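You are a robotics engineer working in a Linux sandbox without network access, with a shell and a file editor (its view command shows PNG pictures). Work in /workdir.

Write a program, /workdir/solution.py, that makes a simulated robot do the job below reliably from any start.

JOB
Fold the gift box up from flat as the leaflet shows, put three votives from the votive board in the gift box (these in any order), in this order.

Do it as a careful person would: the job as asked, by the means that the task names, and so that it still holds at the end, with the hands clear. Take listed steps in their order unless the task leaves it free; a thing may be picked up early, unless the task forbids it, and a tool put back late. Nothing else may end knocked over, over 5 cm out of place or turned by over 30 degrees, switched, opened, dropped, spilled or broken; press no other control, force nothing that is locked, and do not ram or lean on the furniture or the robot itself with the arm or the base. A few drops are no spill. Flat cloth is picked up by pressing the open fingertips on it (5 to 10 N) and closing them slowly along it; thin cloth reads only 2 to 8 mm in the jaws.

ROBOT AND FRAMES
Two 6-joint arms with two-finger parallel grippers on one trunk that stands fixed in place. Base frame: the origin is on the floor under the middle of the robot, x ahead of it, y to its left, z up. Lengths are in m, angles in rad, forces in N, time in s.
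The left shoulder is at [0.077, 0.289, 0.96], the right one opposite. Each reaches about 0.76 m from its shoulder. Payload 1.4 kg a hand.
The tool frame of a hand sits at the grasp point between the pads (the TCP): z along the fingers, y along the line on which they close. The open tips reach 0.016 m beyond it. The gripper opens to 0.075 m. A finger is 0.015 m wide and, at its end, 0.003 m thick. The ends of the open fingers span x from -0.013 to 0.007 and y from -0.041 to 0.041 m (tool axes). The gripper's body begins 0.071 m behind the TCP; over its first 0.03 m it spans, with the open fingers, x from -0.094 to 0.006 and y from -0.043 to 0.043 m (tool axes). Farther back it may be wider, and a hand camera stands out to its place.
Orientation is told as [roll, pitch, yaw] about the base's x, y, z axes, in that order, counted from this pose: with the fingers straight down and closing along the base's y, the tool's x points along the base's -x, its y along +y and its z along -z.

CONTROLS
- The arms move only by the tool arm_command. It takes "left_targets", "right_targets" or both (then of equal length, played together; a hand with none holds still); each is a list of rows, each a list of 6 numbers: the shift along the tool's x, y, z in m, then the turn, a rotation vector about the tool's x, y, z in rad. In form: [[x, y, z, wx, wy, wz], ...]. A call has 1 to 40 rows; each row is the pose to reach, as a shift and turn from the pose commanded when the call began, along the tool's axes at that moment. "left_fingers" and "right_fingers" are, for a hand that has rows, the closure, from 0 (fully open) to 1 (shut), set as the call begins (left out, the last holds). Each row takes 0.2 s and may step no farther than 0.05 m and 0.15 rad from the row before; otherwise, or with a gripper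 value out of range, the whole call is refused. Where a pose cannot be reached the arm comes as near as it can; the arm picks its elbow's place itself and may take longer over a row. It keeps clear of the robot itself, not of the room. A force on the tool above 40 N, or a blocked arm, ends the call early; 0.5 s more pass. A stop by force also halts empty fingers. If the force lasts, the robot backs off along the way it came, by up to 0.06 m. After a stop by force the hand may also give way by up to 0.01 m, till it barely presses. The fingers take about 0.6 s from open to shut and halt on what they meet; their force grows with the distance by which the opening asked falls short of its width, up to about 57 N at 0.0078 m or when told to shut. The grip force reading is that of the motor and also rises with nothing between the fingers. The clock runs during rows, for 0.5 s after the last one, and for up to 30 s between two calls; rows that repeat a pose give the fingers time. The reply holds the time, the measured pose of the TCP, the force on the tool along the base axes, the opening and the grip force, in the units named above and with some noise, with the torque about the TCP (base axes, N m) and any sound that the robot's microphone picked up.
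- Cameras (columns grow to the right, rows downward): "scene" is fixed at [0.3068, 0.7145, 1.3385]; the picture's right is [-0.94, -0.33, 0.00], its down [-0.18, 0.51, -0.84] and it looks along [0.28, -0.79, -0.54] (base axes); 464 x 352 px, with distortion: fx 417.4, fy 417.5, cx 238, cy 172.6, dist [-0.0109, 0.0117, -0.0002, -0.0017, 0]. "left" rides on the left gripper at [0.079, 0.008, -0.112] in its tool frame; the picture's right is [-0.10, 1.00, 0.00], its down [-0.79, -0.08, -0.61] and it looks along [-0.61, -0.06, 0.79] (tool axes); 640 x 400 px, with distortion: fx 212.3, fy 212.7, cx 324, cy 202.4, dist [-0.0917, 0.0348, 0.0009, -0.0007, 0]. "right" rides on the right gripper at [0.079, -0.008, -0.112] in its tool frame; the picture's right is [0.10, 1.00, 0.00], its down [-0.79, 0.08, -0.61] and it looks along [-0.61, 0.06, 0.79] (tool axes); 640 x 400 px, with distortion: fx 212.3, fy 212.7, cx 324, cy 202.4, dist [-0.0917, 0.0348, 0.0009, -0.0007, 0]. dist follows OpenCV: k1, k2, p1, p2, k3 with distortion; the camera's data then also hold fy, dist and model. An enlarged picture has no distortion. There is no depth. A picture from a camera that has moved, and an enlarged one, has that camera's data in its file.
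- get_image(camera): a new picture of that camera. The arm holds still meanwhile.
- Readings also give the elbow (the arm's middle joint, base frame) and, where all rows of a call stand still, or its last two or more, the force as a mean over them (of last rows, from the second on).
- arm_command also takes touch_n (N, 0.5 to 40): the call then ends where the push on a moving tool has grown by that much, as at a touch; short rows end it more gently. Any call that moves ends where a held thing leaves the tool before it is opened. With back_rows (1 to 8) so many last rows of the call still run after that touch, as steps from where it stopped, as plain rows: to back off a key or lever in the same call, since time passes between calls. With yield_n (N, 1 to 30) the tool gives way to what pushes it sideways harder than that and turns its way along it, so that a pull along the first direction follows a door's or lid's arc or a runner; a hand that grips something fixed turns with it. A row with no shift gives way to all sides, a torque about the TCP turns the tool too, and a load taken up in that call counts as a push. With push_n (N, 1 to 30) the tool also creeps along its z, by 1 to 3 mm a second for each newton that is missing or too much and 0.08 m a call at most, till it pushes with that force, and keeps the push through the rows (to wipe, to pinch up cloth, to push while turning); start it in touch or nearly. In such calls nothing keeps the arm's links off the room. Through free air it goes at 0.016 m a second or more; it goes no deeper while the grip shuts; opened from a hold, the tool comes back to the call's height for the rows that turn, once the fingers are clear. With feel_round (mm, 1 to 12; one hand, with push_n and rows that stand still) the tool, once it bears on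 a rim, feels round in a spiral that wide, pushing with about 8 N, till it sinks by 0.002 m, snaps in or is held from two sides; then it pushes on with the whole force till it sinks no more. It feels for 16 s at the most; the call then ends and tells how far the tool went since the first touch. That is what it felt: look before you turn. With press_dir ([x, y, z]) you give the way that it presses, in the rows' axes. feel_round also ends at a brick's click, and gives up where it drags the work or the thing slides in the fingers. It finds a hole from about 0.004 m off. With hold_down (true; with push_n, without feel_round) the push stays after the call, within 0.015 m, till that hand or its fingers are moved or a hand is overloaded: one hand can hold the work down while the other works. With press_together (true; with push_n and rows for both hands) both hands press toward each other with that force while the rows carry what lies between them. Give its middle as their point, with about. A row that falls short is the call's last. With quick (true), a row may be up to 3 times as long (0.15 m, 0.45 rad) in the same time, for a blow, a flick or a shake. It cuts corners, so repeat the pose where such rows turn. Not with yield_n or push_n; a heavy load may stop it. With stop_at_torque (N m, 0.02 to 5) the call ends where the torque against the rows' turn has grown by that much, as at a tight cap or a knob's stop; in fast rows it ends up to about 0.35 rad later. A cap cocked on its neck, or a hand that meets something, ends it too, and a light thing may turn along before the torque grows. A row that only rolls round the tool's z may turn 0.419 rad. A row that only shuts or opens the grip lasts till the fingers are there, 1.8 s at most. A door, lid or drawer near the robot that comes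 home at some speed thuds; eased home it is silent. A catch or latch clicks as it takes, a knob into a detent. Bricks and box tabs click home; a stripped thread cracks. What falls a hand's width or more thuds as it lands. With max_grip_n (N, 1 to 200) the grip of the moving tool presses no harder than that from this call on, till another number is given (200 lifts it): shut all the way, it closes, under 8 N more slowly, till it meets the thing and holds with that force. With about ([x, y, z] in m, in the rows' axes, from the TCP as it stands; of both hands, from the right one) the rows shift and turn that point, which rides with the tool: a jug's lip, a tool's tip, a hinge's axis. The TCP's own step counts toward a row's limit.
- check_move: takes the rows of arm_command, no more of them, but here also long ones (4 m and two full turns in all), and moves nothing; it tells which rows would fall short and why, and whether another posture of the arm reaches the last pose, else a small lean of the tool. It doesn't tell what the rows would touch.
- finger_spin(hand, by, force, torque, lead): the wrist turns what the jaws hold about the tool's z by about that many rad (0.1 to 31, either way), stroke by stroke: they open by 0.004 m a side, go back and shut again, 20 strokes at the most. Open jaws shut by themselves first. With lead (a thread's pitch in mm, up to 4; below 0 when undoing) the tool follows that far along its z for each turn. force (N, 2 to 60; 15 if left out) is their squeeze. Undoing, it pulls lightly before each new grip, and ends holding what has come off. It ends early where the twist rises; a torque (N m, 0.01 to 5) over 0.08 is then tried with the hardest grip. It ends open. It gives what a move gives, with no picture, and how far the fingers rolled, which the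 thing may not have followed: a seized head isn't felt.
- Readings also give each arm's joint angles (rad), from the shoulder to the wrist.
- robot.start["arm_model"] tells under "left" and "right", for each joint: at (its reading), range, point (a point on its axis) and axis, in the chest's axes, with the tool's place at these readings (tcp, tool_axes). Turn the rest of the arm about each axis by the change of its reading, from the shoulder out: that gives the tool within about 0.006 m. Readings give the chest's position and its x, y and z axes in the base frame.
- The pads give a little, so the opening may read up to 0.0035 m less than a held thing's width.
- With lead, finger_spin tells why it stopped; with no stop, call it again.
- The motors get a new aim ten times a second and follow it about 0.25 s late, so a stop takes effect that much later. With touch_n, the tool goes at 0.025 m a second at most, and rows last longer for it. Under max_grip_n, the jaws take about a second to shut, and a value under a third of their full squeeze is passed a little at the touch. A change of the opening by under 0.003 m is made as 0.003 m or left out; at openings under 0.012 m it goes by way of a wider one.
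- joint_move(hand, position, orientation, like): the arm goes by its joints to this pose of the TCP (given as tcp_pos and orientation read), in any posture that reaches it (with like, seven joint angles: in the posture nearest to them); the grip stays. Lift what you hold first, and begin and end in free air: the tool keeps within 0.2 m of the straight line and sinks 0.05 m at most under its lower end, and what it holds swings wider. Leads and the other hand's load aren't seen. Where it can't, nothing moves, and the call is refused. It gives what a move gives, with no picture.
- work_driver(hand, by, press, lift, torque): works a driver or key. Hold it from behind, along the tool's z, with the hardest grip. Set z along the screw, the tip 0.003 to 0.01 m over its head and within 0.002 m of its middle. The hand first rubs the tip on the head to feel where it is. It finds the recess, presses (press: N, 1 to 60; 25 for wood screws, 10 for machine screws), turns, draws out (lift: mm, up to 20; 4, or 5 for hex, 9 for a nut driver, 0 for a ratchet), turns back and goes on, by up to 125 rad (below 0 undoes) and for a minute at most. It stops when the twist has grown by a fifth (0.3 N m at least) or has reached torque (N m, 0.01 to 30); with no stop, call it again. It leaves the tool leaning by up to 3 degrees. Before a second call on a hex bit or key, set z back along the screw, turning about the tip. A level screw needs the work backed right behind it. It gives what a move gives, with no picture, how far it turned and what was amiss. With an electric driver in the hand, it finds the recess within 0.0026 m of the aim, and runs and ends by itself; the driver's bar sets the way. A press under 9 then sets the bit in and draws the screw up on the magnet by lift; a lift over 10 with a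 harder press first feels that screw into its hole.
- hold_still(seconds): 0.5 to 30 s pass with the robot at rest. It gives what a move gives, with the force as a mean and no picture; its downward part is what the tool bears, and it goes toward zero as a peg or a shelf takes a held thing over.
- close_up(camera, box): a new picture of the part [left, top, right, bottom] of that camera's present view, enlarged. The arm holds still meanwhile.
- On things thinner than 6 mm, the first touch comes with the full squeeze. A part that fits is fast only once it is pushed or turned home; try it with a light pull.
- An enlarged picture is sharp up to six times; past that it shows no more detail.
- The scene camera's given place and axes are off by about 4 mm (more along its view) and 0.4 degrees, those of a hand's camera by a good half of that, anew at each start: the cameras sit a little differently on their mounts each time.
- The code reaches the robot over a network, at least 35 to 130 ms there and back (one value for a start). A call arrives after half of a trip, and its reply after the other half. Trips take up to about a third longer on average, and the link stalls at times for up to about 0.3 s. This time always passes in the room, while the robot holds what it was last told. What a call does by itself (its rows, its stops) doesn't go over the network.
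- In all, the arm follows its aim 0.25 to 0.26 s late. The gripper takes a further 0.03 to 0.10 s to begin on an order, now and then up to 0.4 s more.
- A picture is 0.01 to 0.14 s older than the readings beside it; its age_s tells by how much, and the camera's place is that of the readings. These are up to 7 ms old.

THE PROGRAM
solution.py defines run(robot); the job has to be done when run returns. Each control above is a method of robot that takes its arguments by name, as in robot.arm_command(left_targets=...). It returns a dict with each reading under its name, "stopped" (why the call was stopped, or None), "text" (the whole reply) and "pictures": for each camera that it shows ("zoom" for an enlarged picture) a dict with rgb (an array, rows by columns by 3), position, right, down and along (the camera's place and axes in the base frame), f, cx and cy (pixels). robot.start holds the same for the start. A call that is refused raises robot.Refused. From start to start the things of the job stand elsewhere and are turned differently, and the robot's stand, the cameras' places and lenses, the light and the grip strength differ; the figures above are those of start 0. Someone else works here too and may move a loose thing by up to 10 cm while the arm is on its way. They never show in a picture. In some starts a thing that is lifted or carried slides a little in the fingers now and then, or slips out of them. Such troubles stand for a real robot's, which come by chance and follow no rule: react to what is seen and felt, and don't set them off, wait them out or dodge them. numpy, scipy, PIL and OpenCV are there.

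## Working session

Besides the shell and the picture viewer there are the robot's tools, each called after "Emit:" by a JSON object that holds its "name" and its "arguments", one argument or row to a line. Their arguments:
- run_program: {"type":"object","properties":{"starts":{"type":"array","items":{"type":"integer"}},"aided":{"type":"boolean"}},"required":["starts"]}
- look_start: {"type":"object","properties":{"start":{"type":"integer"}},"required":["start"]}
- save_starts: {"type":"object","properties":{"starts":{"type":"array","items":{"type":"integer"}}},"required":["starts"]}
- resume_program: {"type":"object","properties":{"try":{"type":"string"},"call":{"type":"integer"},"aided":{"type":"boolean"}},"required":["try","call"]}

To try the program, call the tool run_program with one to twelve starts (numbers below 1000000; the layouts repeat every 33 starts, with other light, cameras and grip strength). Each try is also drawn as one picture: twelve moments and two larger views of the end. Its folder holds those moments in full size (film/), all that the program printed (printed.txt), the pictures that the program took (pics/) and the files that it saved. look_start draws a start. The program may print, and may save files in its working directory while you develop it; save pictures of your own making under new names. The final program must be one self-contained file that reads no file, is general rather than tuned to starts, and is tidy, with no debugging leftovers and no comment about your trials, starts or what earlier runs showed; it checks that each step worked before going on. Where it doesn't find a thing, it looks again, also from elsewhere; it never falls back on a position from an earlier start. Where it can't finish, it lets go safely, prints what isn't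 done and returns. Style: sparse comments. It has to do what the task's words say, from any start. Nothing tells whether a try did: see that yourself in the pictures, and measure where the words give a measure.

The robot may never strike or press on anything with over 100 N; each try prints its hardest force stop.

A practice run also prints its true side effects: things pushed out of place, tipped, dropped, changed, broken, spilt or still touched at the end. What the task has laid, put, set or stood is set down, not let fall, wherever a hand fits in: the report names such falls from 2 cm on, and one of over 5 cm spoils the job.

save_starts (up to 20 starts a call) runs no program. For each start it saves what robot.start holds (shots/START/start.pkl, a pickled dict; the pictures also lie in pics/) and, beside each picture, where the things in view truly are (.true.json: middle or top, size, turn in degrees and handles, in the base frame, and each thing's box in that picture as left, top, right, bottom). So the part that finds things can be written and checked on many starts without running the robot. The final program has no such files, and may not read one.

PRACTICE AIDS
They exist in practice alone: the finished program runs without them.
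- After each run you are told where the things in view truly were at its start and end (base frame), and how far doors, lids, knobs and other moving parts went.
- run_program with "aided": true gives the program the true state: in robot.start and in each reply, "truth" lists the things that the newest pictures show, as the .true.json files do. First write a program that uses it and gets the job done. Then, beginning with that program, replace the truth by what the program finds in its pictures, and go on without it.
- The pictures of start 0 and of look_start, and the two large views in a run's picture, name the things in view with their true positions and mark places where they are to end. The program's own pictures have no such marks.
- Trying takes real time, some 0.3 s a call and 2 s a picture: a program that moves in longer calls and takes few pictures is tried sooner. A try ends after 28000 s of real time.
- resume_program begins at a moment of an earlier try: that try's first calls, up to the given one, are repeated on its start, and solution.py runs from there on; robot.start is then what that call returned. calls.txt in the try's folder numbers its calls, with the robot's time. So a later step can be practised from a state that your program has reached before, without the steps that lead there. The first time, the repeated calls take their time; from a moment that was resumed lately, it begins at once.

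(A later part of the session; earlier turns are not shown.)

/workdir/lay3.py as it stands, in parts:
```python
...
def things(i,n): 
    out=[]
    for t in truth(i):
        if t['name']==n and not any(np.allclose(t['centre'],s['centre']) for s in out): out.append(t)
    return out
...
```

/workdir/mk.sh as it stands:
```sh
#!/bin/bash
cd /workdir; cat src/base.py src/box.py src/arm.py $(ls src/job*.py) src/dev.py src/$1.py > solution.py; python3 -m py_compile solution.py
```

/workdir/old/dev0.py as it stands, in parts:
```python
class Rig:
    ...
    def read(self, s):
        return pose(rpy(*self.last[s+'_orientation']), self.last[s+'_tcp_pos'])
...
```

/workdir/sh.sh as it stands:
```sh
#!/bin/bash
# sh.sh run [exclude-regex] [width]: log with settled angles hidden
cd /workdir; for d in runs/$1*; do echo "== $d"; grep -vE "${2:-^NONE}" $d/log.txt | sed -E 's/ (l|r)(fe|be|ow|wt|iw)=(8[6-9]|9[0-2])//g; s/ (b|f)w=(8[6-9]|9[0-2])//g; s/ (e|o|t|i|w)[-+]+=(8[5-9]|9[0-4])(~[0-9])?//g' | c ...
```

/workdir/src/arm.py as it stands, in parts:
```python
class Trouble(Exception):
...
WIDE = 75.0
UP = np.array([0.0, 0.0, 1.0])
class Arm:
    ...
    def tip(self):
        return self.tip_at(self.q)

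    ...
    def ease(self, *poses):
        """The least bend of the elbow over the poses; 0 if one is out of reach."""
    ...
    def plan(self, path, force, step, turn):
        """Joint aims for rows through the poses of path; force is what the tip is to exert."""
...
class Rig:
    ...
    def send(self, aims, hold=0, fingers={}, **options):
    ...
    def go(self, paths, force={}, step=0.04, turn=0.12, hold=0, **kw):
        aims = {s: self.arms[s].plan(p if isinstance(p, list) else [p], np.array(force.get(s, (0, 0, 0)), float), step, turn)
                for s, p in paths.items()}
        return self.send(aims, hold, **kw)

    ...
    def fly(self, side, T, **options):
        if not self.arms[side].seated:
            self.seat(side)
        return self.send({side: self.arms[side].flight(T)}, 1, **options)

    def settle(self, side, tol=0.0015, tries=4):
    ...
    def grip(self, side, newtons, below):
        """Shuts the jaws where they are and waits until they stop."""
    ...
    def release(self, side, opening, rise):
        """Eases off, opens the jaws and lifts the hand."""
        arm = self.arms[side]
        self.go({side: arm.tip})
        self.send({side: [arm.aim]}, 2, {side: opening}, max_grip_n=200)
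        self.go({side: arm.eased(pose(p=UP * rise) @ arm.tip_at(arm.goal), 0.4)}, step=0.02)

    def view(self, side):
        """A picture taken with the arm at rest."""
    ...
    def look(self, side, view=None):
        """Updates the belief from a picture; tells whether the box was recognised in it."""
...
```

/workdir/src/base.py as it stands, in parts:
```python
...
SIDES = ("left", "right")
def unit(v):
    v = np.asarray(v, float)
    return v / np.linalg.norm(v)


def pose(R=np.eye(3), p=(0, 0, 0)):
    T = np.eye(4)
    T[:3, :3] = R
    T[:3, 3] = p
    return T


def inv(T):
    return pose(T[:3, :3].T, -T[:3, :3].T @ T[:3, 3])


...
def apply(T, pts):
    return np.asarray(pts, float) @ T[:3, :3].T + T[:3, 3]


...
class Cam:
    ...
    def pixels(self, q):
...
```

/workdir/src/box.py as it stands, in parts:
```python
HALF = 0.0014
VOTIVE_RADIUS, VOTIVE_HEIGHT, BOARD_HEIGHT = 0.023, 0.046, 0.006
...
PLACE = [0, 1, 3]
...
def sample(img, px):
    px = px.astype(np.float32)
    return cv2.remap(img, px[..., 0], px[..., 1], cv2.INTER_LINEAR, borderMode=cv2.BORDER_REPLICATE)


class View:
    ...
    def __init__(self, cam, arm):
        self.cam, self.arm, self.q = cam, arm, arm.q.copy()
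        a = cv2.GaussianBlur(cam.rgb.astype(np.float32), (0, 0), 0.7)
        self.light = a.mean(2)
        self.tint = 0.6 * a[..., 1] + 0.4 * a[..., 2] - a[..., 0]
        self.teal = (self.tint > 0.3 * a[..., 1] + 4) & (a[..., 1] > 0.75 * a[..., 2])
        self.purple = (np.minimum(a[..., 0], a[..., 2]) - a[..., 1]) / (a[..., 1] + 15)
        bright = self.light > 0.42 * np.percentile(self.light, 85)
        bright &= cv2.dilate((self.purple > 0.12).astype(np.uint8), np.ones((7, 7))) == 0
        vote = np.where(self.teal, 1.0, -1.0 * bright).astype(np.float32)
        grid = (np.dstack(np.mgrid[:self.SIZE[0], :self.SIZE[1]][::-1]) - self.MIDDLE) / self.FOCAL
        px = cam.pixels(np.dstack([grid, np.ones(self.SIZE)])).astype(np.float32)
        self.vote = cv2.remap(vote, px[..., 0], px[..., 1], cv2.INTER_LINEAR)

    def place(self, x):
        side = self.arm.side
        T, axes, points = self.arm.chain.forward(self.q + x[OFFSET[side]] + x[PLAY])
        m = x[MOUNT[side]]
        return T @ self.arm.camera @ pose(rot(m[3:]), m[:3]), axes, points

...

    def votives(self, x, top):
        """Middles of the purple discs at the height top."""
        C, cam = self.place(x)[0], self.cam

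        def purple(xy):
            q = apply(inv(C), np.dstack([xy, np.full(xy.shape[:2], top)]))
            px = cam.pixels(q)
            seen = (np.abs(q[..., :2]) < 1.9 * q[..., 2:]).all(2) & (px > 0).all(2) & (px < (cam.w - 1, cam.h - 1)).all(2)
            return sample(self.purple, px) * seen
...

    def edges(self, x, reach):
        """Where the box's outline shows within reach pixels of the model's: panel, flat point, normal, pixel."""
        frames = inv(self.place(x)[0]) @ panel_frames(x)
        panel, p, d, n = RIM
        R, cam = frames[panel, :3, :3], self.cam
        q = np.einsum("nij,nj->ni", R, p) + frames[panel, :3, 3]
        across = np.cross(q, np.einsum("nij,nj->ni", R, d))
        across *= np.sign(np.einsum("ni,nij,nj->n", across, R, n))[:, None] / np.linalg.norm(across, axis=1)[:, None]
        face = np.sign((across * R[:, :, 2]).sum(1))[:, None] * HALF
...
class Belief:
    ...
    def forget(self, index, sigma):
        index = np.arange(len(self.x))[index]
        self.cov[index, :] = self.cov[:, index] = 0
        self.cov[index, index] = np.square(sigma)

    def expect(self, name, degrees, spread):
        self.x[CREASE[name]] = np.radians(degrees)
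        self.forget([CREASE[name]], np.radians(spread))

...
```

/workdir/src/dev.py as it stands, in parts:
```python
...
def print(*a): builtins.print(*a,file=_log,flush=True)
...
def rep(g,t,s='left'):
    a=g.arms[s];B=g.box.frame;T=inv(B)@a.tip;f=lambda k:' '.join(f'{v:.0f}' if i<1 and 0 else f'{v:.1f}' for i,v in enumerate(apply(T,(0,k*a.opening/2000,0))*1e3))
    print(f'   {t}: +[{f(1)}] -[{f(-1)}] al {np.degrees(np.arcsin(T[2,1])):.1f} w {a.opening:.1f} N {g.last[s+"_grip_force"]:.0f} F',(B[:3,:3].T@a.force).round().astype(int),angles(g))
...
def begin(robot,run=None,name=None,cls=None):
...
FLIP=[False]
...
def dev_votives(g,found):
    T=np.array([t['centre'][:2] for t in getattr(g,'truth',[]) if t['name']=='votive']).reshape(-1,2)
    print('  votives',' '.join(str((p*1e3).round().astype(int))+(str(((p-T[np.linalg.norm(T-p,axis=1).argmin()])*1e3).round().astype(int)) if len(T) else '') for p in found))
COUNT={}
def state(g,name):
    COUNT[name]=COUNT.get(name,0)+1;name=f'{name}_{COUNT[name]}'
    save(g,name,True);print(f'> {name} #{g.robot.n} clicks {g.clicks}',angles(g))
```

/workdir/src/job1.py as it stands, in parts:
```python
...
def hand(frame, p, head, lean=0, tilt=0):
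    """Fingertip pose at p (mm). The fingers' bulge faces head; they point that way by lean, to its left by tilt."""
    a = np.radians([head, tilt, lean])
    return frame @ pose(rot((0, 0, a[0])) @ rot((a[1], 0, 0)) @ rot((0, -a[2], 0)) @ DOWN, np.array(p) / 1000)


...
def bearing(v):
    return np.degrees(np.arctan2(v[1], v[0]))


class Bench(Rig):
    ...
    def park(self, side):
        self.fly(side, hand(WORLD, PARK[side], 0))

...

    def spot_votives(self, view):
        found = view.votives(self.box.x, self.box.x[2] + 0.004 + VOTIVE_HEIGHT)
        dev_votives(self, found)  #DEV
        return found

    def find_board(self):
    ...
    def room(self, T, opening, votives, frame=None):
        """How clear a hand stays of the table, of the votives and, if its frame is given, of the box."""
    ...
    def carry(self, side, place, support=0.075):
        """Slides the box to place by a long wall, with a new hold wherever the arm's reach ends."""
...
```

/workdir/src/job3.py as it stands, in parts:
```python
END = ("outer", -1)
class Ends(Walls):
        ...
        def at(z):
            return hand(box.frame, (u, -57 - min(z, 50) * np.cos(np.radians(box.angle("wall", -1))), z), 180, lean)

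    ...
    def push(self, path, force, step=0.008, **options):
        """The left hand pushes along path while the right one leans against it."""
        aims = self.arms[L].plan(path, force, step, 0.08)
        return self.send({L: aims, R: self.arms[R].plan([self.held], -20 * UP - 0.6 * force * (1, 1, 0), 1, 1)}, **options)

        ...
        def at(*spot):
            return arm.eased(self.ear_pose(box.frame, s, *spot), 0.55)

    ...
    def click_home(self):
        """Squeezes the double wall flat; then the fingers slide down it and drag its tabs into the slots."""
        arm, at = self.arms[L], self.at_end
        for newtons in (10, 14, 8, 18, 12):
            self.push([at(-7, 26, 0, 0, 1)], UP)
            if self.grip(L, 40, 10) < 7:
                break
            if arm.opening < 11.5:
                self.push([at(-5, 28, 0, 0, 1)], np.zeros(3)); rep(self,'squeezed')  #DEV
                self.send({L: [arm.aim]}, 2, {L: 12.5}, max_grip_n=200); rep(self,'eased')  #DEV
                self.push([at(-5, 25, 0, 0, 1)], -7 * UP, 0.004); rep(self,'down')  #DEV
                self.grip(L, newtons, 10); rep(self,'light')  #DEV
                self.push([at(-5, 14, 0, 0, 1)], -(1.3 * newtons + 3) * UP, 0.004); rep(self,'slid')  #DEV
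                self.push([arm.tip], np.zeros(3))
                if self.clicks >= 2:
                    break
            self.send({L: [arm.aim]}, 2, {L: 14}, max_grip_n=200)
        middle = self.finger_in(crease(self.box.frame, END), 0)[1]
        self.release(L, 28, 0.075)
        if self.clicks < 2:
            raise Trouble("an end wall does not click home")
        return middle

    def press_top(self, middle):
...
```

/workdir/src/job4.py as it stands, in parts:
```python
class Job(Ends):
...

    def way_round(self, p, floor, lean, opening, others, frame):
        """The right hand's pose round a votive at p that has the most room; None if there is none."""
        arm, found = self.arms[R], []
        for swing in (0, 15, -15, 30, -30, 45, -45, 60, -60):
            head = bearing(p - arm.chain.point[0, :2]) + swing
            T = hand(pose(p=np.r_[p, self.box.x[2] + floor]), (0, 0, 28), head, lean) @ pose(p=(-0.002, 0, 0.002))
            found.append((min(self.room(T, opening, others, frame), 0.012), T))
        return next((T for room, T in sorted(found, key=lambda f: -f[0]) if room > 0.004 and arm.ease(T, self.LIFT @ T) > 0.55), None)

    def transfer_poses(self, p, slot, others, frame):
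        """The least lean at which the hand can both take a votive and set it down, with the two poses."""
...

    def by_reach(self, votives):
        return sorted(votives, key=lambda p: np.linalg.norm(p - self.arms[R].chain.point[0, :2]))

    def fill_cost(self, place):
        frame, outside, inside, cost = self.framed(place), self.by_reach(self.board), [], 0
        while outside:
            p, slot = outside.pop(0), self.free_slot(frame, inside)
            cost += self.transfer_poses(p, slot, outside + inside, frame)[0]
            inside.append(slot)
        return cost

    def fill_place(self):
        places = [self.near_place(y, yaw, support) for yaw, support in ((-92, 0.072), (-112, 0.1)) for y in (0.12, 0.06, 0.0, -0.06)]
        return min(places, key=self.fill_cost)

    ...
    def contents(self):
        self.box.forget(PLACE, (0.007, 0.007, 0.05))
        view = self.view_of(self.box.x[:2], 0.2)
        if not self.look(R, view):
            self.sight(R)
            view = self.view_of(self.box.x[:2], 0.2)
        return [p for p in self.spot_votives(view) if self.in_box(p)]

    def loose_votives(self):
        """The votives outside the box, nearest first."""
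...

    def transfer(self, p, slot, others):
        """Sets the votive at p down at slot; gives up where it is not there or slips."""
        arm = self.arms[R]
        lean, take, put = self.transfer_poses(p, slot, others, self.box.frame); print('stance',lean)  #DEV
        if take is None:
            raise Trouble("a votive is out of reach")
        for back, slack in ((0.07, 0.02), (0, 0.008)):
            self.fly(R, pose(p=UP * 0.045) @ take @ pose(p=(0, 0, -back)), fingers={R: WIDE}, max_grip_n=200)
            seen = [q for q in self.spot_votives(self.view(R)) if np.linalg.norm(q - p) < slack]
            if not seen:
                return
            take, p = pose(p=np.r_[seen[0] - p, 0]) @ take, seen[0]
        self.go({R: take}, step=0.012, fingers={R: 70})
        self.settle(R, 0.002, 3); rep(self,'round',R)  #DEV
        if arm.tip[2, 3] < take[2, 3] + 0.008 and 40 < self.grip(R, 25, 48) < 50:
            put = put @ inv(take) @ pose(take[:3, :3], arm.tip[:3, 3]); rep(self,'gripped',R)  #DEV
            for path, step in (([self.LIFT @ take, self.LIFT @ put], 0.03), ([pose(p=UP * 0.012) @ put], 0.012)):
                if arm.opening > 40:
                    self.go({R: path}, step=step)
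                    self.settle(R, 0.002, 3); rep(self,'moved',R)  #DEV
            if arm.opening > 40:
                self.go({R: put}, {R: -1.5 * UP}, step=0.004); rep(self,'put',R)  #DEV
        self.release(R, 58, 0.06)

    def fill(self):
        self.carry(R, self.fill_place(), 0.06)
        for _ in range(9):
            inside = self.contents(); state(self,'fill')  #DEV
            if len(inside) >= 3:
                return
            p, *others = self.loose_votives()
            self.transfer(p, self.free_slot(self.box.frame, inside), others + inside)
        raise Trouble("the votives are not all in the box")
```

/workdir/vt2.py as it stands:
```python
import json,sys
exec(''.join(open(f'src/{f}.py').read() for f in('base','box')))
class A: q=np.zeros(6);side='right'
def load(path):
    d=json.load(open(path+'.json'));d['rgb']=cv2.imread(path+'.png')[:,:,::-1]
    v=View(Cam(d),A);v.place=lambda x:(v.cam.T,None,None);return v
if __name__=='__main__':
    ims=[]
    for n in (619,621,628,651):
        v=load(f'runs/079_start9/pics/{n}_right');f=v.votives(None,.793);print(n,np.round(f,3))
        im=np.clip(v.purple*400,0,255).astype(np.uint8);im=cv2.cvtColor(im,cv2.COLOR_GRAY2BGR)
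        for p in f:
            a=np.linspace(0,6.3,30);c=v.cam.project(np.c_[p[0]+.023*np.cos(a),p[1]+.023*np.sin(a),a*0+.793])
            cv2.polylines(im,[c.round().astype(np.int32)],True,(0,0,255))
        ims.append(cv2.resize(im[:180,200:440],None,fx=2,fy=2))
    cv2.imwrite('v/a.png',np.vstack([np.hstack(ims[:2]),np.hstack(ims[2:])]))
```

Emit:
{"name": "resume_program", "arguments": {
  "try": "080_start9",
  "call": 455,
  "aided": true
}}

```text
start 9: the program ran to its end; ended at 835 s after 104 calls; force stops 0; side effects: none; picture: runs/081_start9/film.png
truly, at the start (base frame, m): gift box middle [0.526, 0.204, 0.741], turned -86.0 degrees; votive middle [0.567, -0.192, 0.769], turned -157.0 degrees; gift box inside top [0.53, 0.204, 0.743], turned -86.0 degrees; votive middle [0.602, -0.272, 0.769], turned -157.0 degrees; votive middle [0.533, -0.112, 0.769], turned -157.0 degrees; gift box right front ear middle [0.454, 0.074, 0.741], turned to 0.0 degrees (shut 90.0, open 0.0); gift box front wall middle [0.443, 0.198, 0.741], turned to -0.0 degrees (shut 90.0, open 0.0); gift box right outer wall middle [0.536, 0.075, 0.741], turned to 0.0 degrees (shut 90.0, open 0.0); gift box left front ear middle [0.435, 0.322, 0.741], turned to 0.0 degrees (shut 90.0, open 0.0); gift box right wall top middle [0.538, 0.045, 0.741], turned to -0.0 degrees (shut 90.0, open 0.0); gift box right inner wall middle [0.54, 0.015, 0.741], turned to -0.0 degrees (shut 90.0, open 0.0); gift box left outer wall middle [0.516, 0.334, 0.741], turned to 0.0 degrees (shut 90.0, open 0.0)
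truly, at the end (base frame, m): gift box middle [0.48, 0.054, 0.741], turned 86.0 degrees; votive middle [0.478, 0.109, 0.766], turned -104.0 degrees; gift box inside top [0.476, 0.055, 0.743], turned 86.0 degrees; votive middle [0.475, 0.044, 0.766], turned -99.0 degrees; votive middle [0.602, -0.273, 0.769], turned -157.0 degrees; votive board middle [0.567, -0.193, 0.743], turned -157.0 degrees; gift box left wall top middle [0.473, -0.046, 0.795], turned to 89.2 degrees (shut 90.0, open 0.0); gift box left outer wall middle [0.473, -0.049, 0.768], turned to 89.5 degrees (shut 90.0, open 0.0); gift box left front ear middle [0.505, -0.048, 0.767], turned to 89.5 degrees (shut 90.0, open 0.0); gift box left inner wall middle [0.474, -0.042, 0.769], turned to 90.1 degrees (shut 90.0, open 0.0); gift box front wall middle [0.537, 0.05, 0.768], turned to 89.8 degrees (shut 90.0, open 0.0); gift box back wall middle [0.424, 0.058, 0.768], turned to 89.3 degrees (shut 90.0, open 0.0); gift box right back ear middle [0.455, 0.156, 0.767], turned to 89.5 degrees (shut 90.0, open 0.0); gift box right wall top middle [0.487, 0.154, 0.795], turned to 88.7 degrees (shut 90.0, open 0.0); mailing box middle [0.574, 0.579, 0.762], turned -87.0 degrees; gift box right outer wall middle [0.487, 0.158, 0.768], turned to 89.5 degrees (shut 90.0, open 0.0)
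truly, parts that move: gift box right front ear turns from 90 (shut) to 0 (open) degrees: 0 at the start, -29.8 to 162.8 on the way, 89.5 at the end; gift box front wall turns from 90 (shut) to 0 (open) degrees: -0 at the start, -0 to 89.9 on the way, 89.8 at the end; gift box right outer wall turns from 90 (shut) to 0 (open) degrees: 0 at the start, -6.6 to 90.5 on the way, 89.5 at the end; gift box left front ear turns from 90 (shut) to 0 (open) degrees: 0 at the start, 0 to 89.5 on the way, 89.5 at the end; gift box right wall top turns from 90 (shut) to 0 (open) degrees: -0 at the start, -0 to 99.6 on the way, 88.7 at the end; gift box right inner wall turns from 90 (shut) to 0 (open) degrees: -0 at the start, -0 to 111.2 on the way, 90.5 at the end; gift box left outer wall turns from 90 (shut) to 0 (open) degrees: 0 at the start, 0 to 89.5 on the way, 89.5 at the end; gift box back wall turns from 90 (shut) to 0 (open) degrees: 89.9 at the start, 89 to 91 on the way, 89.3 at the end
```

```bash
cd /workdir; ./sh.sh 081 "c2_|c3_|ear[0-9]|behind|moved"
```

```text
== runs/081_start9
   upright: +[-139.5 -15.9 56.1] -[-101.9 -16.0 78.7] al -31.0 w 43.9 N 0 F [-3 -3  0] riw=3 rwt=4 box 0.470 0.090 109 t1
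> rolled_1 #470 clicks 0 riw=61 rwt=99 box 0.471 0.091 109
   squeezed: +[-104.4 -15.0 23.7] -[-95.9 -15.0 23.7] al 0.3 w 8.5 N 40 F [ 1  2 -1] riw=110 rwt=70 box 0.471 0.091 109
   eased: +[-107.1 -15.8 24.0] -[-94.5 -15.8 23.9] al 0.5 w 12.6 N 0 F [ 1  1 -1] riw=108 rwt=70 box 0.471 0.091 109
   down: +[-107.1 -14.7 14.1] -[-94.5 -14.8 14.0] al 0.3 w 12.6 N 1 F [1 0 2] riw=108 rwt=70 box 0.471 0.091 109
   light: +[-104.6 -15.0 12.5] -[-95.8 -15.0 12.5] al 0.2 w 8.8 N 25 F [ 0 -1  4] riw=109 rwt=71 box 0.471 0.091 109
   slid: +[-104.6 -14.4 11.1] -[-95.8 -14.5 11.0] al 0.2 w 8.8 N 26 F [-1 -2 17] riw=109 rwt=71 box 0.471 0.091 109
   squeezed: +[-103.4 -17.1 25.9] -[-94.9 -17.1 25.8] al 0.6 w 8.5 N 40 F [2 1 0] riw=111 rwt=69 box 0.471 0.091 109
   eased: +[-104.6 -17.4 25.8] -[-92.0 -17.4 25.7] al 0.2 w 12.6 N 1 F [ 3  3 -1] riw=104 rwt=71 box 0.471 0.091 109
   down: +[-104.7 -16.6 19.6] -[-91.4 -16.6 19.6] al -0.1 w 13.3 N 3 F [ 0 -1  4] riw=104 rwt=71 box 0.471 0.091 109
   light: +[-103.7 -16.8 18.5] -[-94.9 -16.8 18.5] al -0.0 w 8.8 N 19 F [-1  0  8] riw=111 rwt=69 box 0.471 0.091 109
  TEXT heard: click, click
   slid: +[-104.7 -16.8 13.9] -[-95.5 -16.9 13.8] al 0.1 w 9.2 N 21 F [-1 -1 23] riw=100 rwt=80 box 0.471 0.091 109
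   top11: +[-96.8 2.0 56.3] -[-96.8 2.0 56.3] al 0.3 w 0.0 N 0 F [ 2  0 12] riw=94 box 0.471 0.091 109
   top22: +[-96.5 1.3 54.4] -[-96.5 1.3 54.4] al 0.2 w 0.0 N 0 F [ 1  1 24] box 0.471 0.091 109
   top0: +[-97.7 3.1 57.2] -[-97.7 3.1 57.2] al 0.5 w 0.0 N 0 F [ 0 -1  5] box 0.471 0.091 109
> end_1 #503 clicks 2 box 0.471 0.091 109
carry -1 [ 0.055 -0.058  0.036] [-0.05  0.   -1.  ] 2 2 [ 0.483  0.06  -1.606]
   carried: +[55.1 -59.3 36.6] -[55.1 -56.9 36.6] al -0.9 w 2.4 N 20 F [-4  4  2] box 0.480 0.055 86 t1
  look#512 r 103 s0.01 0.486 0.059 0.744 -92.5 | T box 0.480 0.054 86
  look#514 r 222 s0.03 0.486 0.057 0.744 -92.7 | T box 0.480 0.054 86
  votives [ 545 -110][12  3]
> fill_1 #514 clicks 2 box 0.480 0.054 86
  votives [ 607 -265][5 8] [ 535 -108][2 5] [ 571 -186][4 7]
stance 36
  votives [ 612 -260][10 13] [ 575 -181][ 8 12] [ 537 -103][ 4 10]
  votives [ 619 -263][17 10] [ 580 -181][13 12] [ 541 -102][ 8 11]
   round: +[122.5 48.0 33.1] -[185.6 77.0 32.9] al 0.2 w 69.4 N 0 F [ 1 -1  1] box 0.480 0.054 86
   gripped: +[133.6 52.9 32.8] -[174.7 71.7 32.7] al 0.2 w 45.2 N 23 F [ 1 -1  3] box 0.480 0.054 86
   put: +[-64.7 -26.8 33.9] -[-54.8 17.3 33.4] al 0.7 w 45.2 N 22 F [1 0 5] box 0.480 0.054 86
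  look#536 r 230 s0.04 0.486 0.058 0.744 -92.4 | T box 0.480 0.054 86
  votives [ 583 -189][16  4] [482 113][4 4]
> fill_2 #536 clicks 2 box 0.480 0.054 86
  votives [474 104][-4 -5] [ 607 -264][5 9] [ 571 -186][4 7]
stance 22
  votives [ 615 -260][13 13] [ 577 -180][10 13]
  votives [ 620 -261][18 12] [ 581 -179][14 14]
   round: +[197.4 99.6 32.9] -[265.1 117.2 32.9] al 0.0 w 70.0 N 0 F [0 0 1] box 0.480 0.054 86
   gripped: +[209.6 103.8 32.8] -[252.7 115.0 32.9] al -0.1 w 44.5 N 23 F [1 1 3] box 0.480 0.054 86
   put: +[-7.6 -21.9 32.6] -[5.7 20.5 32.5] al 0.2 w 44.5 N 23 F [0 0 4] box 0.480 0.054 86
  look#557 r 224 s0.04 0.485 0.059 0.744 -92.4 | T box 0.480 0.054 86
  votives [480 114][2 5] [477  48][2 4]
> fill_3 #557 clicks 2 box 0.480 0.054 86
  votives [474 103][-4 -6] [471  44][-4  0] [ 608 -265][6 8]
stance 500
Traceback (most recent call last):
  File "solution.py", line 1699, in run
    g.fill();g.park(R);print('> DONE')
    ~~~~~~^^
  File "solution.py", line 1603, in fill
    self.transfer(p, self.free_slot(self.box.frame, inside), others + inside)
    ~~~~~~~~~~~~~^^^^^^^^^^^^^^^^^^^^^^^^^^^^^^^^^^^^^^^^^^^^^^^^^^^^^^^^^^^^
  File "solution.py", line 1577, in transfer
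    raise Trouble("a votive is out of reach")
<run_path>.Trouble: a votive is out of reach
```

```bash
cd /workdir; python3 - <<'E'
p='src/box.py';s=open(p).read()
a=s.index("    def votives(self");b=s.index("    def edges(self")
s=s[:a]+'''    def votives(self, x, level):
        """Middles of the purple discs near that level; their size tells their true height."""
        C, cam = self.place(x)[0], self.cam

        def seen(image, xy):
            q = apply(inv(C), np.dstack([xy, np.full(xy.shape[:2], level)]))
            px = cam.pixels(q)
            inside = (np.abs(q[..., :2]) < 1.9 * q[..., 2:]).all(2) & (px > 0).all(2) & (px < (cam.w - 1, cam.h - 1)).all(2)
            return sample(image, px) * inside

        grid = np.dstack(np.mgrid[0.15:0.9:0.002, -0.55:0.6:0.002])
        disc = cv2.getStructuringElement(cv2.MORPH_ELLIPSE, (21, 21)).astype(np.float32)
        left = grid[cv2.filter2D((seen(self.purple, grid) > 0.12).astype(np.float32), -1, disc / disc.sum()) > 0.9]
        found = []
        while len(left):
            p, radius = left[np.linalg.norm(left - C[:2, 3], axis=1).argmax()], VOTIVE_RADIUS
            away = unit(p - C[:2, 3])
            angles = np.arctan2(away[1], away[0]) + np.linspace(-1.6, 1.6, 41)
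            rays, radii = np.c_[np.cos(angles), np.sin(angles)], np.arange(0.008, 0.038, 0.0002)
            for scale, prior in ((0.004, 9), (0.004, 9), (0.002, 0.3), (0.001, 0.3), (0.001, 0.3)):
                profile = seen(self.violet, p + rays[:, None] * radii[:, None])
                beyond = profile < (np.median(profile[:, :20]) + profile.min(1, keepdims=True).clip(-25, 0)) / 2
                miss = radii[beyond.argmax(1)] - radius
                weight = beyond.any(1) / (1 + (miss / scale) ** 2)
                A = np.vstack([np.c_[rays, np.ones(len(rays))] * weight[:, None], (0, 0, prior)])
                step = np.linalg.lstsq(A, np.r_[miss * weight, prior * (VOTIVE_RADIUS - radius)], rcond=None)[0]
                p, radius = p + step[:2], radius + step[2]
            flank = np.linalg.norm(p - C[:2, 3]) * VOTIVE_HEIGHT / (C[2, 3] - level + VOTIVE_HEIGHT)
            behind = np.clip((p - left) @ away, 0, max(flank - 0.025, 0))
            near = np.linalg.norm(left - p + behind[:, None] * away, axis=1)
            left = left[near > max(0.036, near.min())]
            found.append(C[:3, 3] + (np.r_[p, level] - C[:3, 3]) * np.clip(VOTIVE_RADIUS / radius, 0.88, 1.12))
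        return found

'''+s[b:]
s=s.replace("        self.purple = (np.minimum(a[..., 0], a[..., 2]) - a[..., 1]) / (a[..., 1] + 15)\n","        self.violet = (a[..., 0] + a[..., 2]) / 2 - a[..., 1]\n        self.purple = (np.minimum(a[..., 0], a[..., 2]) - a[..., 1]) / (a[..., 1] + 15)\n")
open(p,'w').write(s)
E
cat > vt.py <<'E'
from vt2 import *
from lay3 import things
import glob
def test(path,T,lev):
    v=load(path);C=v.cam.T[:3,3];out=[]
    for p in v.votives(None,lev):
        t=T[np.linalg.norm(T-p,axis=1).argmin()];out.append((np.linalg.norm(t-C),np.linalg.norm(p-C)-np.linalg.norm(t-C),p[2]-t[2]))
    return out
al=[]
for i in range(33):
    T=np.array([t['centre'] for t in things(i,'votive')])+(0,0,.023)
    for s in SIDES: al+=test(glob.glob(f'shots/{i}/pics/*{s}.png')[0][:-4],T,.792)
al=np.array(al)*1e3
for lo,hi in((0,300),(300,400),(400,900)):
    k=al[(al[:,0]>lo)&(al[:,0]<hi)];print(lo,hi,len(k),'range err',np.median(k[:,1]).round(1),k[:,1].std().round(1))
T=np.array([[.567,-.193,.792],[.602,-.273,.792],[.533,-.113,.792],[.478,.109,.789],[.475,.044,.789]])
for f in sorted(glob.glob('runs/081_start9/pics/*right.png'))[-10:]: print(f[-13:],(np.array(test(f[:-4],T,.785))*1e3).round().tolist())
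E
python3 vt.py
```

```text
0 300 2 range err -4.1 2.7
300 400 23 range err 0.2 8.8
400 900 120 range err 17.0 16.5
570_right.png [[324.0, -3.0, -5.0]]
572_right.png [[357.0, -8.0, -4.0], [364.0, -6.0, -13.0], [350.0, -12.0, -4.0]]
574_right.png [[286.0, -2.0, -15.0], [245.0, -2.0, -14.0], [231.0, -3.0, -11.0]]
576_right.png [[234.0, -6.0, -10.0], [182.0, -3.0, -9.0], [163.0, -3.0, -8.0]]
593_right.png [[360.0, -14.0, 4.0], [358.0, -15.0, -5.0]]
595_right.png [[479.0, 11.0, -8.0], [364.0, -4.0, -14.0], [349.0, -12.0, -4.0]]
597_right.png [[258.0, -5.0, -7.0], [236.0, -9.0, -1.0]]
599_right.png [[194.0, -5.0, -4.0], [165.0, -6.0, -0.0]]
614_right.png [[357.0, -16.0, -4.0], [323.0, -18.0, 1.0]]
616_right.png [[478.0, 9.0, -7.0], [428.0, -13.0, 6.0], [364.0, -4.0, -14.0]]
```

```bash
cd /workdir; python3 - <<'E'
p='src/box.py';s=open(p).read()
s=s.replace("""            for scale, prior in ((0.004, 9), (0.004, 9), (0.002, 0.3), (0.001, 0.3), (0.001, 0.3)):
""","""            doubt = 0.3 * (np.linalg.norm(np.r_[p, level] - C[:3, 3]) / 0.16) ** 4
            for scale, prior in ((0.004, 9), (0.004, 9), (0.002, doubt), (0.001, doubt), (0.001, doubt)):
""").replace("miss = radii[beyond.argmax(1)] - radius","miss = radii[beyond.argmax(1)] - 0.0003 - radius")
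open(p,'w').write(s)
p='src/job1.py';s=open(p).read()
s=s.replace("""    def spot_votives(self, view):
        found = view.votives(self.box.x, self.box.x[2] + 0.004 + VOTIVE_HEIGHT)
        dev_votives(self, found)  #DEV
        return found
""","""    def votive_tops(self, view):
        found = view.votives(self.box.x, self.box.x[2] + 0.004 + VOTIVE_HEIGHT)
        dev_votives(self, found)  #DEV
        return found

    def spot_votives(self, view):
        return [p[:2] for p in self.votive_tops(view)]
""")
open(p,'w').write(s)
p='src/dev.py';s=open(p).read()
s=s.replace("T=np.array([t['centre'][:2] for t in getattr(g,'truth',[]) if t['name']=='votive']).reshape(-1,2)","T=np.array([t['centre'] for t in getattr(g,'truth',[]) if t['name']=='votive']).reshape(-1,3)+(0,0,.023)")
s=s.replace("str((p*1e3).round().astype(int))+","str((p[:2]*1e3).round().astype(int))+")
open(p,'w').write(s)

p='src/job3.py';s=open(p).read()
a=s.index("        for newtons in (10, 14, 8");b=s.index("        middle = self.finger_in")
s=s[:a]+'''        for newtons in (7, 12, 5, 16, 7, 10):
            self.push([at(-7, 26, 0, 0, 1)], UP)
            if self.grip(L, 40, 10) < 7:
                break
            rep(self,'squeezed')  #DEV
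            self.push([at(-5, 28, 0, 0, 1)], np.zeros(3), fingers={L: 13}, max_grip_n=200, hold=2); rep(self,'eased')  #DEV
            self.grip(L, newtons, 10); rep(self,'light')  #DEV
            squeeze = max(self.last["left_grip_force"], newtons)
            for more in (3, 8, 13):
                if self.clicks < 2 and arm.opening < 11.5 and arm.tip[2, 3] > self.box.x[2] + 0.012:
                    self.push([at(-5, 22, 0, 0, 1)], -min(squeeze + more, 30) * UP, 0.004); rep(self,'slid')  #DEV
            self.push([arm.tip], np.zeros(3))
            if self.clicks >= 2:
                break
            self.send({L: [arm.aim]}, 2, {L: 14}, max_grip_n=200)
'''+s[b:]
open(p,'w').write(s)

p='src/job4.py';s=open(p).read()
a=s.index("    def way_round");b=s.index("    def by_reach")
s=s[:a]+'''    def way_round(self, p, z, lean, opening, others, frame):
        """The right hand's pose round a votive at p that has the most room; None if there is none."""
        arm, found = self.arms[R], []
        for swing in (0, 15, -15, 30, -30, 45, -45, 60, -60):
            head = bearing(p - arm.chain.point[0, :2]) + swing
            T = hand(pose(p=np.r_[p, self.box.x[2] + z]), (0, 0, 0), head, lean) @ pose(p=(-0.002, 0, 0.002))
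            found.append((min(self.room(T, opening, others, frame), 0.012), T))
        return next((T for room, T in sorted(found, key=lambda f: -f[0]) if room > 0.004 and arm.ease(T, self.LIFT @ T) > 0.55), None)

    def free_slot(self, frame, inside, spacing):
        """The farthest place in the box that keeps that far from the votives in it."""
        slots = apply(frame, [(u / 1000, v / 1000, 0) for v in (0, 15, -15, 25, -25) for u in range(-62, 67, 2)])[:, :2]
        gaps = np.min([np.full(len(slots), spacing)] + [np.linalg.norm(slots - p, axis=1) for p in inside], 0)
        return slots[gaps.argmax()]

    def transfer_plan(self, p, outside, inside, frame):
        """The easiest way to take a votive and set it down: its cost, the place in the box and the two poses."""
        for spacing in (0.056, 0.051):
            slot = self.free_slot(frame, inside, spacing)
            for z in (0.018, 0.028):
                for lean in (12, 22, 30, 36, 42, 47, 52):
                    take = self.way_round(p, BOARD_HEIGHT + z, lean, 70, outside + inside, frame)
                    put = None if take is None else self.way_round(slot, 2 * HALF + z, lean, 58, outside + inside, frame)
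                    if put is not None:
                        return lean + 1000 * z - 4000 * spacing, slot, take, put
        return 500, slot, None, None

'''+s[b:]
s=s.replace('''            p, slot = outside.pop(0), self.free_slot(frame, inside)
            cost += self.transfer_poses(p, slot, outside + inside, frame)[0]
            inside.append(slot)
''','''            plan = self.transfer_plan(outside.pop(0), outside, inside, frame)
            cost, inside = cost + plan[0], inside + [plan[1]]
''')
a=s.index("    def transfer(self");b=s.index("        self.go({R: take}, step=0.012")
s=s[:a]+'''    def transfer(self, p, outside, inside):
        """Sets the votive at p down in the box; gives up where it is not there or slips."""
        arm = self.arms[R]
        _, _, take, put = self.transfer_plan(p, outside, inside, self.box.frame)
        if take is None:
            raise Trouble("a votive is out of reach")
        top = np.r_[p, self.box.x[2] + BOARD_HEIGHT + VOTIVE_HEIGHT]; print('stance',np.degrees(np.arccos(-take[2,2])).round(),(take[2,3]-top[2]).round(3))  #DEV
        for back, slack in ((0.07, 0.02), (0, 0.015)):
            self.fly(R, pose(p=UP * 0.05) @ take @ pose(p=(0, 0, -back)), fingers={R: WIDE}, max_grip_n=200)
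            seen = [q for q in self.votive_tops(self.view(R)) if np.linalg.norm((q - top)[:2]) < slack]
            if not seen:
                return
            take, top = pose(p=seen[0] - top) @ take, seen[0]
'''+s[b:]
s=s.replace("{R: -1.5 * UP}","{R: -2.5 * UP}")
s=s.replace('''            p, *others = self.loose_votives()
            self.transfer(p, self.free_slot(self.box.frame, inside), others + inside)
''','''            p, *outside = self.loose_votives()
            self.transfer(p, outside, inside)
''')
open(p,'w').write(s)
E
cat plan3.py; cat > src/e1.py <<'E'
def run(robot):
    g=begin(robot,'081_start9','rolled_1');FLIP[0]=True;self=g;box=g.box
    try:
        self.press_top(self.click_home())
        for name, degrees in ((END, 90), (("top", -1), 90), (("inner", -1), 90), (("wall", -1), 90), (("wall", 1), 90)):
            box.expect(name, degrees, 1)
        self.park(L)
        self.release(R, 32, 0.08)
        self.park(R); state(self,'end')
        g.fill();g.park(R);print('> DONE')
    except Exception:
        import traceback;print(traceback.format_exc()[-900:])
E
./mk.sh e1
```

```text
from plan import *
for i in (map(int,sys.argv[1:]) if sys.argv[1:] else range(33)):
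    g=setup(i);box=g.box;t=time.time()
    for k in CREASE: box.expect(k,90,1)
    p=g.fill_place();frame=g.framed(p);out=g.by_reach(g.board);ins=[];ls=[]
    while out:
        v,slot=out.pop(0),g.free_slot(frame,ins);ls.append(g.transfer_poses(v,slot,out+ins,frame)[0]);ins.append(slot)
    print(i,f(p),ls,f'{time.time()-t:.0f}s',end=' | ',flush=True)
```

Emit:
{"name": "resume_program", "arguments": {
  "try": "081_start9",
  "call": 470,
  "aided": true
}}

```text
start 9: the program ran to its end; ended at 825 s after 80 calls; force stops 0; side effects: none; picture: runs/082_start9/film.png
truly, at the start (base frame, m): gift box middle [0.526, 0.204, 0.741], turned -86.0 degrees; votive middle [0.567, -0.192, 0.769], turned -157.0 degrees; gift box inside top [0.53, 0.204, 0.743], turned -86.0 degrees; votive middle [0.602, -0.272, 0.769], turned -157.0 degrees; votive middle [0.533, -0.112, 0.769], turned -157.0 degrees; gift box right front ear middle [0.454, 0.074, 0.741], turned to 0.0 degrees (shut 90.0, open 0.0); gift box front wall middle [0.443, 0.198, 0.741], turned to -0.0 degrees (shut 90.0, open 0.0); gift box right outer wall middle [0.536, 0.075, 0.741], turned to 0.0 degrees (shut 90.0, open 0.0); gift box left front ear middle [0.435, 0.322, 0.741], turned to 0.0 degrees (shut 90.0, open 0.0); gift box right wall top middle [0.538, 0.045, 0.741], turned to -0.0 degrees (shut 90.0, open 0.0); gift box right inner wall middle [0.54, 0.015, 0.741], turned to -0.0 degrees (shut 90.0, open 0.0); gift box left outer wall middle [0.516, 0.334, 0.741], turned to 0.0 degrees (shut 90.0, open 0.0)
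truly, at the end (base frame, m): gift box middle [0.477, 0.052, 0.741], turned 86.0 degrees; votive middle [0.474, 0.097, 0.766], turned -133.0 degrees; gift box inside top [0.473, 0.053, 0.743], turned 86.0 degrees; votive middle [0.47, 0.031, 0.766], turned -85.0 degrees; votive middle [0.602, -0.273, 0.769], turned -157.0 degrees; votive board middle [0.567, -0.193, 0.743], turned -157.0 degrees; gift box left wall top middle [0.469, -0.048, 0.795], turned to 89.2 degrees (shut 90.0, open 0.0); gift box left outer wall middle [0.469, -0.051, 0.768], turned to 89.5 degrees (shut 90.0, open 0.0); gift box left inner wall middle [0.47, -0.044, 0.769], turned to 90.1 degrees (shut 90.0, open 0.0); gift box front wall middle [0.533, 0.048, 0.768], turned to 89.8 degrees (shut 90.0, open 0.0); gift box back wall middle [0.42, 0.056, 0.768], turned to 89.3 degrees (shut 90.0, open 0.0); gift box right back ear middle [0.452, 0.154, 0.767], turned to 89.5 degrees (shut 90.0, open 0.0); gift box right wall top middle [0.484, 0.152, 0.795], turned to 89.0 degrees (shut 90.0, open 0.0); mailing box middle [0.574, 0.579, 0.762], turned -87.0 degrees; gift box right outer wall middle [0.484, 0.156, 0.768], turned to 89.5 degrees (shut 90.0, open 0.0); gift box right inner wall middle [0.484, 0.148, 0.769], turned to 90.2 degrees (shut 90.0, open 0.0)
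truly, parts that move: gift box right front ear turns from 90 (shut) to 0 (open) degrees: 0 at the start, 0 to 90.1 on the way, 89.5 at the end; gift box front wall turns from 90 (shut) to 0 (open) degrees: -0 at the start, -0 to 89.8 on the way, 89.8 at the end; gift box right outer wall turns from 90 (shut) to 0 (open) degrees: 0 at the start, 0 to 90.5 on the way, 89.5 at the end; gift box left front ear turns from 90 (shut) to 0 (open) degrees: 0 at the start, 0 to 0 on the way, 0 at the end; gift box right wall top turns from 90 (shut) to 0 (open) degrees: -0 at the start, -0 to 99.6 on the way, 89 at the end; gift box right inner wall turns from 90 (shut) to 0 (open) degrees: -0 at the start, -0 to 110.4 on the way, 90.2 at the end; gift box left outer wall turns from 90 (shut) to 0 (open) degrees: 0 at the start, 0 to 89.5 on the way, 89.5 at the end; gift box back wall turns from 90 (shut) to 0 (open) degrees: 90 at the start, 89.1 to 90 on the way, 89.3 at the end
```

```bash
cd /workdir; ./sh.sh 082 "c2_|c3_|ear[0-9]|behind|moved|top[0-9]"
```

```text
== runs/082_start9
   squeezed: +[-104.1 -15.2 23.8] -[-95.6 -15.2 23.8] al 0.3 w 8.5 N 39 F [3 2 0] riw=110 rwt=70 box 0.471 0.091 109
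   eased: +[-107.0 -15.8 23.7] -[-94.4 -15.8 23.6] al 0.4 w 12.6 N 0 F [ 3  2 -1] riw=108 rwt=70 box 0.471 0.091 109
   light: +[-105.1 -16.1 23.8] -[-95.2 -16.1 23.8] al 0.2 w 9.9 N 5 F [2 2 0] riw=108 rwt=70 box 0.471 0.091 109
  TEXT heard: click, click
   slid: +[-104.3 -15.3 7.5] -[-95.5 -15.3 7.4] al 0.2 w 8.8 N 33 F [1 0 6] riw=100 rwt=81 box 0.471 0.091 109
> end_1 #491 clicks 2 box 0.471 0.091 109
carry -1 [ 0.055 -0.058  0.036] [-0.05  0.   -1.  ] 2 2 [ 0.483  0.06  -1.606]
   carried: +[55.0 -58.8 36.8] -[55.0 -56.4 36.8] al -0.2 w 2.4 N 19 F [-2  1  0] box 0.478 0.053 86
  look#500 r 127 s0.01 0.484 0.057 0.744 -92.7 | T box 0.477 0.052 86
  look#502 r 215 s0.03 0.484 0.054 0.744 -93.0 | T box 0.477 0.052 86
  votives [ 546 -110][13  3  2]
> fill_1 #502 clicks 2 box 0.477 0.052 86
  votives [ 608 -264][6 9 1] [ 535 -107][2 6 2] [ 572 -186][5 7 2]
stance 30.0 -0.029
  votives [ 617 -262][15 11  0] [ 580 -181][13 12 -1] [ 542 -100][ 9 13 -1]
  votives [ 583 -180][16 13  2] [545 -98][12 15  1]
   round: +[121.1 49.6 19.2] -[174.7 94.2 19.2] al 0.0 w 69.7 N 0 F [-1  1 -1] box 0.477 0.052 86
   gripped: +[130.6 57.6 19.2] -[164.8 86.2 19.2] al 0.0 w 44.5 N 23 F [ 0  1 -1] box 0.477 0.052 86
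   put: +[-68.0 -21.9 19.4] -[-47.4 17.5 19.6] al -0.2 w 44.5 N 23 F [ 1 -1  6] box 0.477 0.052 86
  look#526 r 225 s0.04 0.483 0.054 0.744 -92.9 | T box 0.477 0.052 86
  votives [ 583 -191][16  2  2] [479  99][5 2 4]
> fill_2 #526 clicks 2 box 0.477 0.052 86
  votives [472  96][-2 -1  5] [ 610 -264][8 9 1] [ 573 -185][6 8 1]
stance 22.0 -0.029
  votives [ 618 -260][16 13  0] [ 577 -180][10 13  3]
  votives [ 621 -261][19 12  2] [ 580 -179][13 14  3]
   round: +[194.8 97.6 17.0] -[262.1 115.9 16.9] al 0.1 w 69.7 N 0 F [ 2 -4  0] box 0.477 0.052 86
   gripped: +[206.2 102.3 19.0] -[249.1 114.1 18.8] al 0.2 w 44.5 N 22 F [ 1 -4  2] box 0.477 0.052 86
   put: +[13.3 -27.2 18.1] -[15.9 17.6 17.3] al 1.1 w 44.9 N 22 F [ 1 -1  7] box 0.477 0.052 86
  look#548 r 222 s0.04 0.482 0.057 0.744 -92.6 | T box 0.477 0.052 86
  votives [477 102][3 5 4] [474  35][4 4 4]
> fill_3 #548 clicks 2 box 0.477 0.052 86
  votives [472  94][-2 -3  5] [469  31][-1  0  5] [ 610 -265][8 8 1]
Traceback (most recent call last):
  File "solution.py", line 1710, in run
    g.fill();g.park(R);print('> DONE')
    ~~~~~~^^
  File "solution.py", line 1615, in fill
    self.transfer(p, outside, inside)
    ~~~~~~~~~~~~~^^^^^^^^^^^^^^^^^^^^
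  File "solution.py", line 1588, in transfer
    raise Trouble("a votive is out of reach")
<run_path>.Trouble: a votive is out of reach
```

```bash
cd /workdir; python3 - <<'E'
p='src/job4.py';s=open(p).read()
a=s.index("    def transfer(self")
s=s[:a]+'''    def pick(self, p, take):
        """Closes the right hand on the votive at p; tells whether it was there and is held."""
        arm = self.arms[R]
        top = np.r_[p, self.box.x[2] + BOARD_HEIGHT + VOTIVE_HEIGHT]; print('stance',np.degrees(np.arccos(-take[2,2])).round(),(take[2,3]-top[2]).round(3))  #DEV
        for back, slack in ((0.07, 0.02), (0, 0.015)):
            self.fly(R, pose(p=UP * 0.05) @ take @ pose(p=(0, 0, -back)), fingers={R: WIDE}, max_grip_n=200)
            seen = [q for q in self.votive_tops(self.view(R)) if np.linalg.norm((q - top)[:2]) < slack]
            if not seen:
                return False
            take, top = pose(p=seen[0] - top) @ take, seen[0]
        self.go({R: take}, step=0.012, fingers={R: 70})
        self.settle(R, 0.002, 3); rep(self,'round',R)  #DEV
        if arm.tip[2, 3] < take[2, 3] + 0.008 and 40 < self.grip(R, 25, 48) < 50:
            self.taken_at = take; rep(self,'gripped',R)  #DEV
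            return True
        self.release(R, WIDE, 0.06)
        return False

    def set_down(self, T):
        arm = self.arms[R]
        for path in ([self.LIFT @ T], [pose(p=UP * 0.012) @ T]):
            if arm.opening > 40:
                self.go({R: path}, step=0.015)
                self.settle(R, 0.002, 3); rep(self,'moved',R)  #DEV
        if arm.opening > 40:
            self.go({R: T}, {R: -2.5 * UP}, step=0.004); rep(self,'put',R)  #DEV
        self.taken_at = None
        self.release(R, 58, 0.06)

    def transfer(self, p, take, put):
        """Carries a votive over; it goes back to where it stood if the box has been moved meanwhile."""
        box, before = self.box, self.box.frame
        if self.pick(p, take):
            self.go({R: [self.LIFT @ self.taken_at, self.LIFT @ put]}, step=0.025)
            box.forget(PLACE, (0.01, 0.01, 0.04))
            there = self.look(R) and np.linalg.norm((box.frame - before)[:3, 3]) < 0.025
            put = box.frame @ inv(before) @ put
            self.set_down(put if there and self.arms[R].ease(put, self.LIFT @ put) else self.taken_at)

    def next_move(self, inside):
        """The next votive from outside; if there is no room for it, the first one inside that can move up."""
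        frame = self.box.frame
        p, *outside = self.loose_votives()
        _, _, take, put = self.transfer_plan(p, outside, inside, frame)
        if take is not None:
            return p, take, put
        inside = self.by_reach(inside)[::-1]
        for i, q in enumerate(inside):
            _, slot, take, put = self.transfer_plan(q, inside[i + 1:], inside[:i], frame)
            if take is not None and np.linalg.norm(slot - q) > 0.007:
                return q, take, put
        raise Trouble("a votive is out of reach")

    def fill(self):
        self.carry(R, self.fill_place(), 0.06)
        for _ in range(10):
            inside = self.contents(); state(self,'fill')  #DEV
            if len(inside) >= 3:
                return
            self.transfer(*self.next_move(inside))
        raise Trouble("the votives are not all in the box")
'''
open(p,'w').write(s)
E
cat > src/e1.py <<'E'
def run(robot):
    g=begin(robot,'082_start9','fill_3');FLIP[0]=True;self=g;box=g.box
    try:
        for _ in range(10):
            inside = self.contents(); state(self,'fill')  #DEV
            if len(inside) >= 3: break
            self.transfer(*self.next_move(inside))
        g.park(R);print('> DONE')
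    except Exception:
        import traceback;print(traceback.format_exc()[-900:])
E
./mk.sh e1
```

```text
(no output)
```

Emit:
{"name": "resume_program", "arguments": {
  "try": "082_start9",
  "call": 548,
  "aided": true
}}

```text
start 9: the program ran to its end; ended at 968 s after 102 calls; force stops 0; side effects: none; picture: runs/083_start9/film.png
truly, at the start (base frame, m): gift box middle [0.526, 0.204, 0.741], turned -86.0 degrees; votive middle [0.567, -0.192, 0.769], turned -157.0 degrees; gift box inside top [0.53, 0.204, 0.743], turned -86.0 degrees; votive middle [0.602, -0.272, 0.769], turned -157.0 degrees; votive middle [0.533, -0.112, 0.769], turned -157.0 degrees; gift box right front ear middle [0.454, 0.074, 0.741], turned to 0.0 degrees (shut 90.0, open 0.0); gift box front wall middle [0.443, 0.198, 0.741], turned to -0.0 degrees (shut 90.0, open 0.0); gift box right outer wall middle [0.536, 0.075, 0.741], turned to 0.0 degrees (shut 90.0, open 0.0); gift box left front ear middle [0.435, 0.322, 0.741], turned to 0.0 degrees (shut 90.0, open 0.0); gift box right wall top middle [0.538, 0.045, 0.741], turned to -0.0 degrees (shut 90.0, open 0.0); gift box right inner wall middle [0.54, 0.015, 0.741], turned to -0.0 degrees (shut 90.0, open 0.0); gift box left outer wall middle [0.516, 0.334, 0.741], turned to 0.0 degrees (shut 90.0, open 0.0)
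truly, at the end (base frame, m): gift box middle [0.48, 0.06, 0.741], turned 86.0 degrees; votive middle [0.476, 0.125, 0.766], turned -31.0 degrees; gift box inside top [0.476, 0.06, 0.743], turned 86.0 degrees; votive middle [0.472, 0.023, 0.766], turned -18.0 degrees; votive middle [0.488, 0.068, 0.766], turned -90.0 degrees; gift box left wall top middle [0.473, -0.04, 0.795], turned to 89.2 degrees (shut 90.0, open 0.0); gift box left outer wall middle [0.473, -0.043, 0.768], turned to 89.5 degrees (shut 90.0, open 0.0); gift box left inner wall middle [0.473, -0.036, 0.769], turned to 90.1 degrees (shut 90.0, open 0.0); votive board middle [0.567, -0.193, 0.743], turned -157.0 degrees; gift box back wall middle [0.423, 0.064, 0.768], turned to 89.4 degrees (shut 90.0, open 0.0); gift box front wall middle [0.536, 0.056, 0.768], turned to 89.8 degrees (shut 90.0, open 0.0); gift box right back ear middle [0.455, 0.162, 0.767], turned to 89.5 degrees (shut 90.0, open 0.0); gift box right wall top middle [0.487, 0.16, 0.795], turned to 89.0 degrees (shut 90.0, open 0.0); gift box right outer wall middle [0.487, 0.163, 0.768], turned to 89.5 degrees (shut 90.0, open 0.0); mailing box middle [0.574, 0.579, 0.762], turned -87.0 degrees; gift box right inner wall middle [0.487, 0.156, 0.769], turned to 90.2 degrees (shut 90.0, open 0.0)
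truly, parts that move: gift box right front ear turns from 90 (shut) to 0 (open) degrees: 0 at the start, 0 to 89.5 on the way, 89.5 at the end; gift box front wall turns from 90 (shut) to 0 (open) degrees: -0 at the start, -0 to 89.8 on the way, 89.8 at the end; gift box right outer wall turns from 90 (shut) to 0 (open) degrees: 0 at the start, 0 to 90.1 on the way, 89.5 at the end; gift box left front ear turns from 90 (shut) to 0 (open) degrees: 0 at the start, 0 to 0 on the way, 0 at the end; gift box right wall top turns from 90 (shut) to 0 (open) degrees: -0 at the start, -0 to 98.6 on the way, 89 at the end; gift box right inner wall turns from 90 (shut) to 0 (open) degrees: -0 at the start, -0 to 110.4 on the way, 90.2 at the end; gift box left outer wall turns from 90 (shut) to 0 (open) degrees: 0 at the start, 0 to 89.5 on the way, 89.5 at the end; gift box right back ear turns from 90 (shut) to 0 (open) degrees: 89.4 at the start, 89.4 to 89.6 on the way, 89.5 at the end
```

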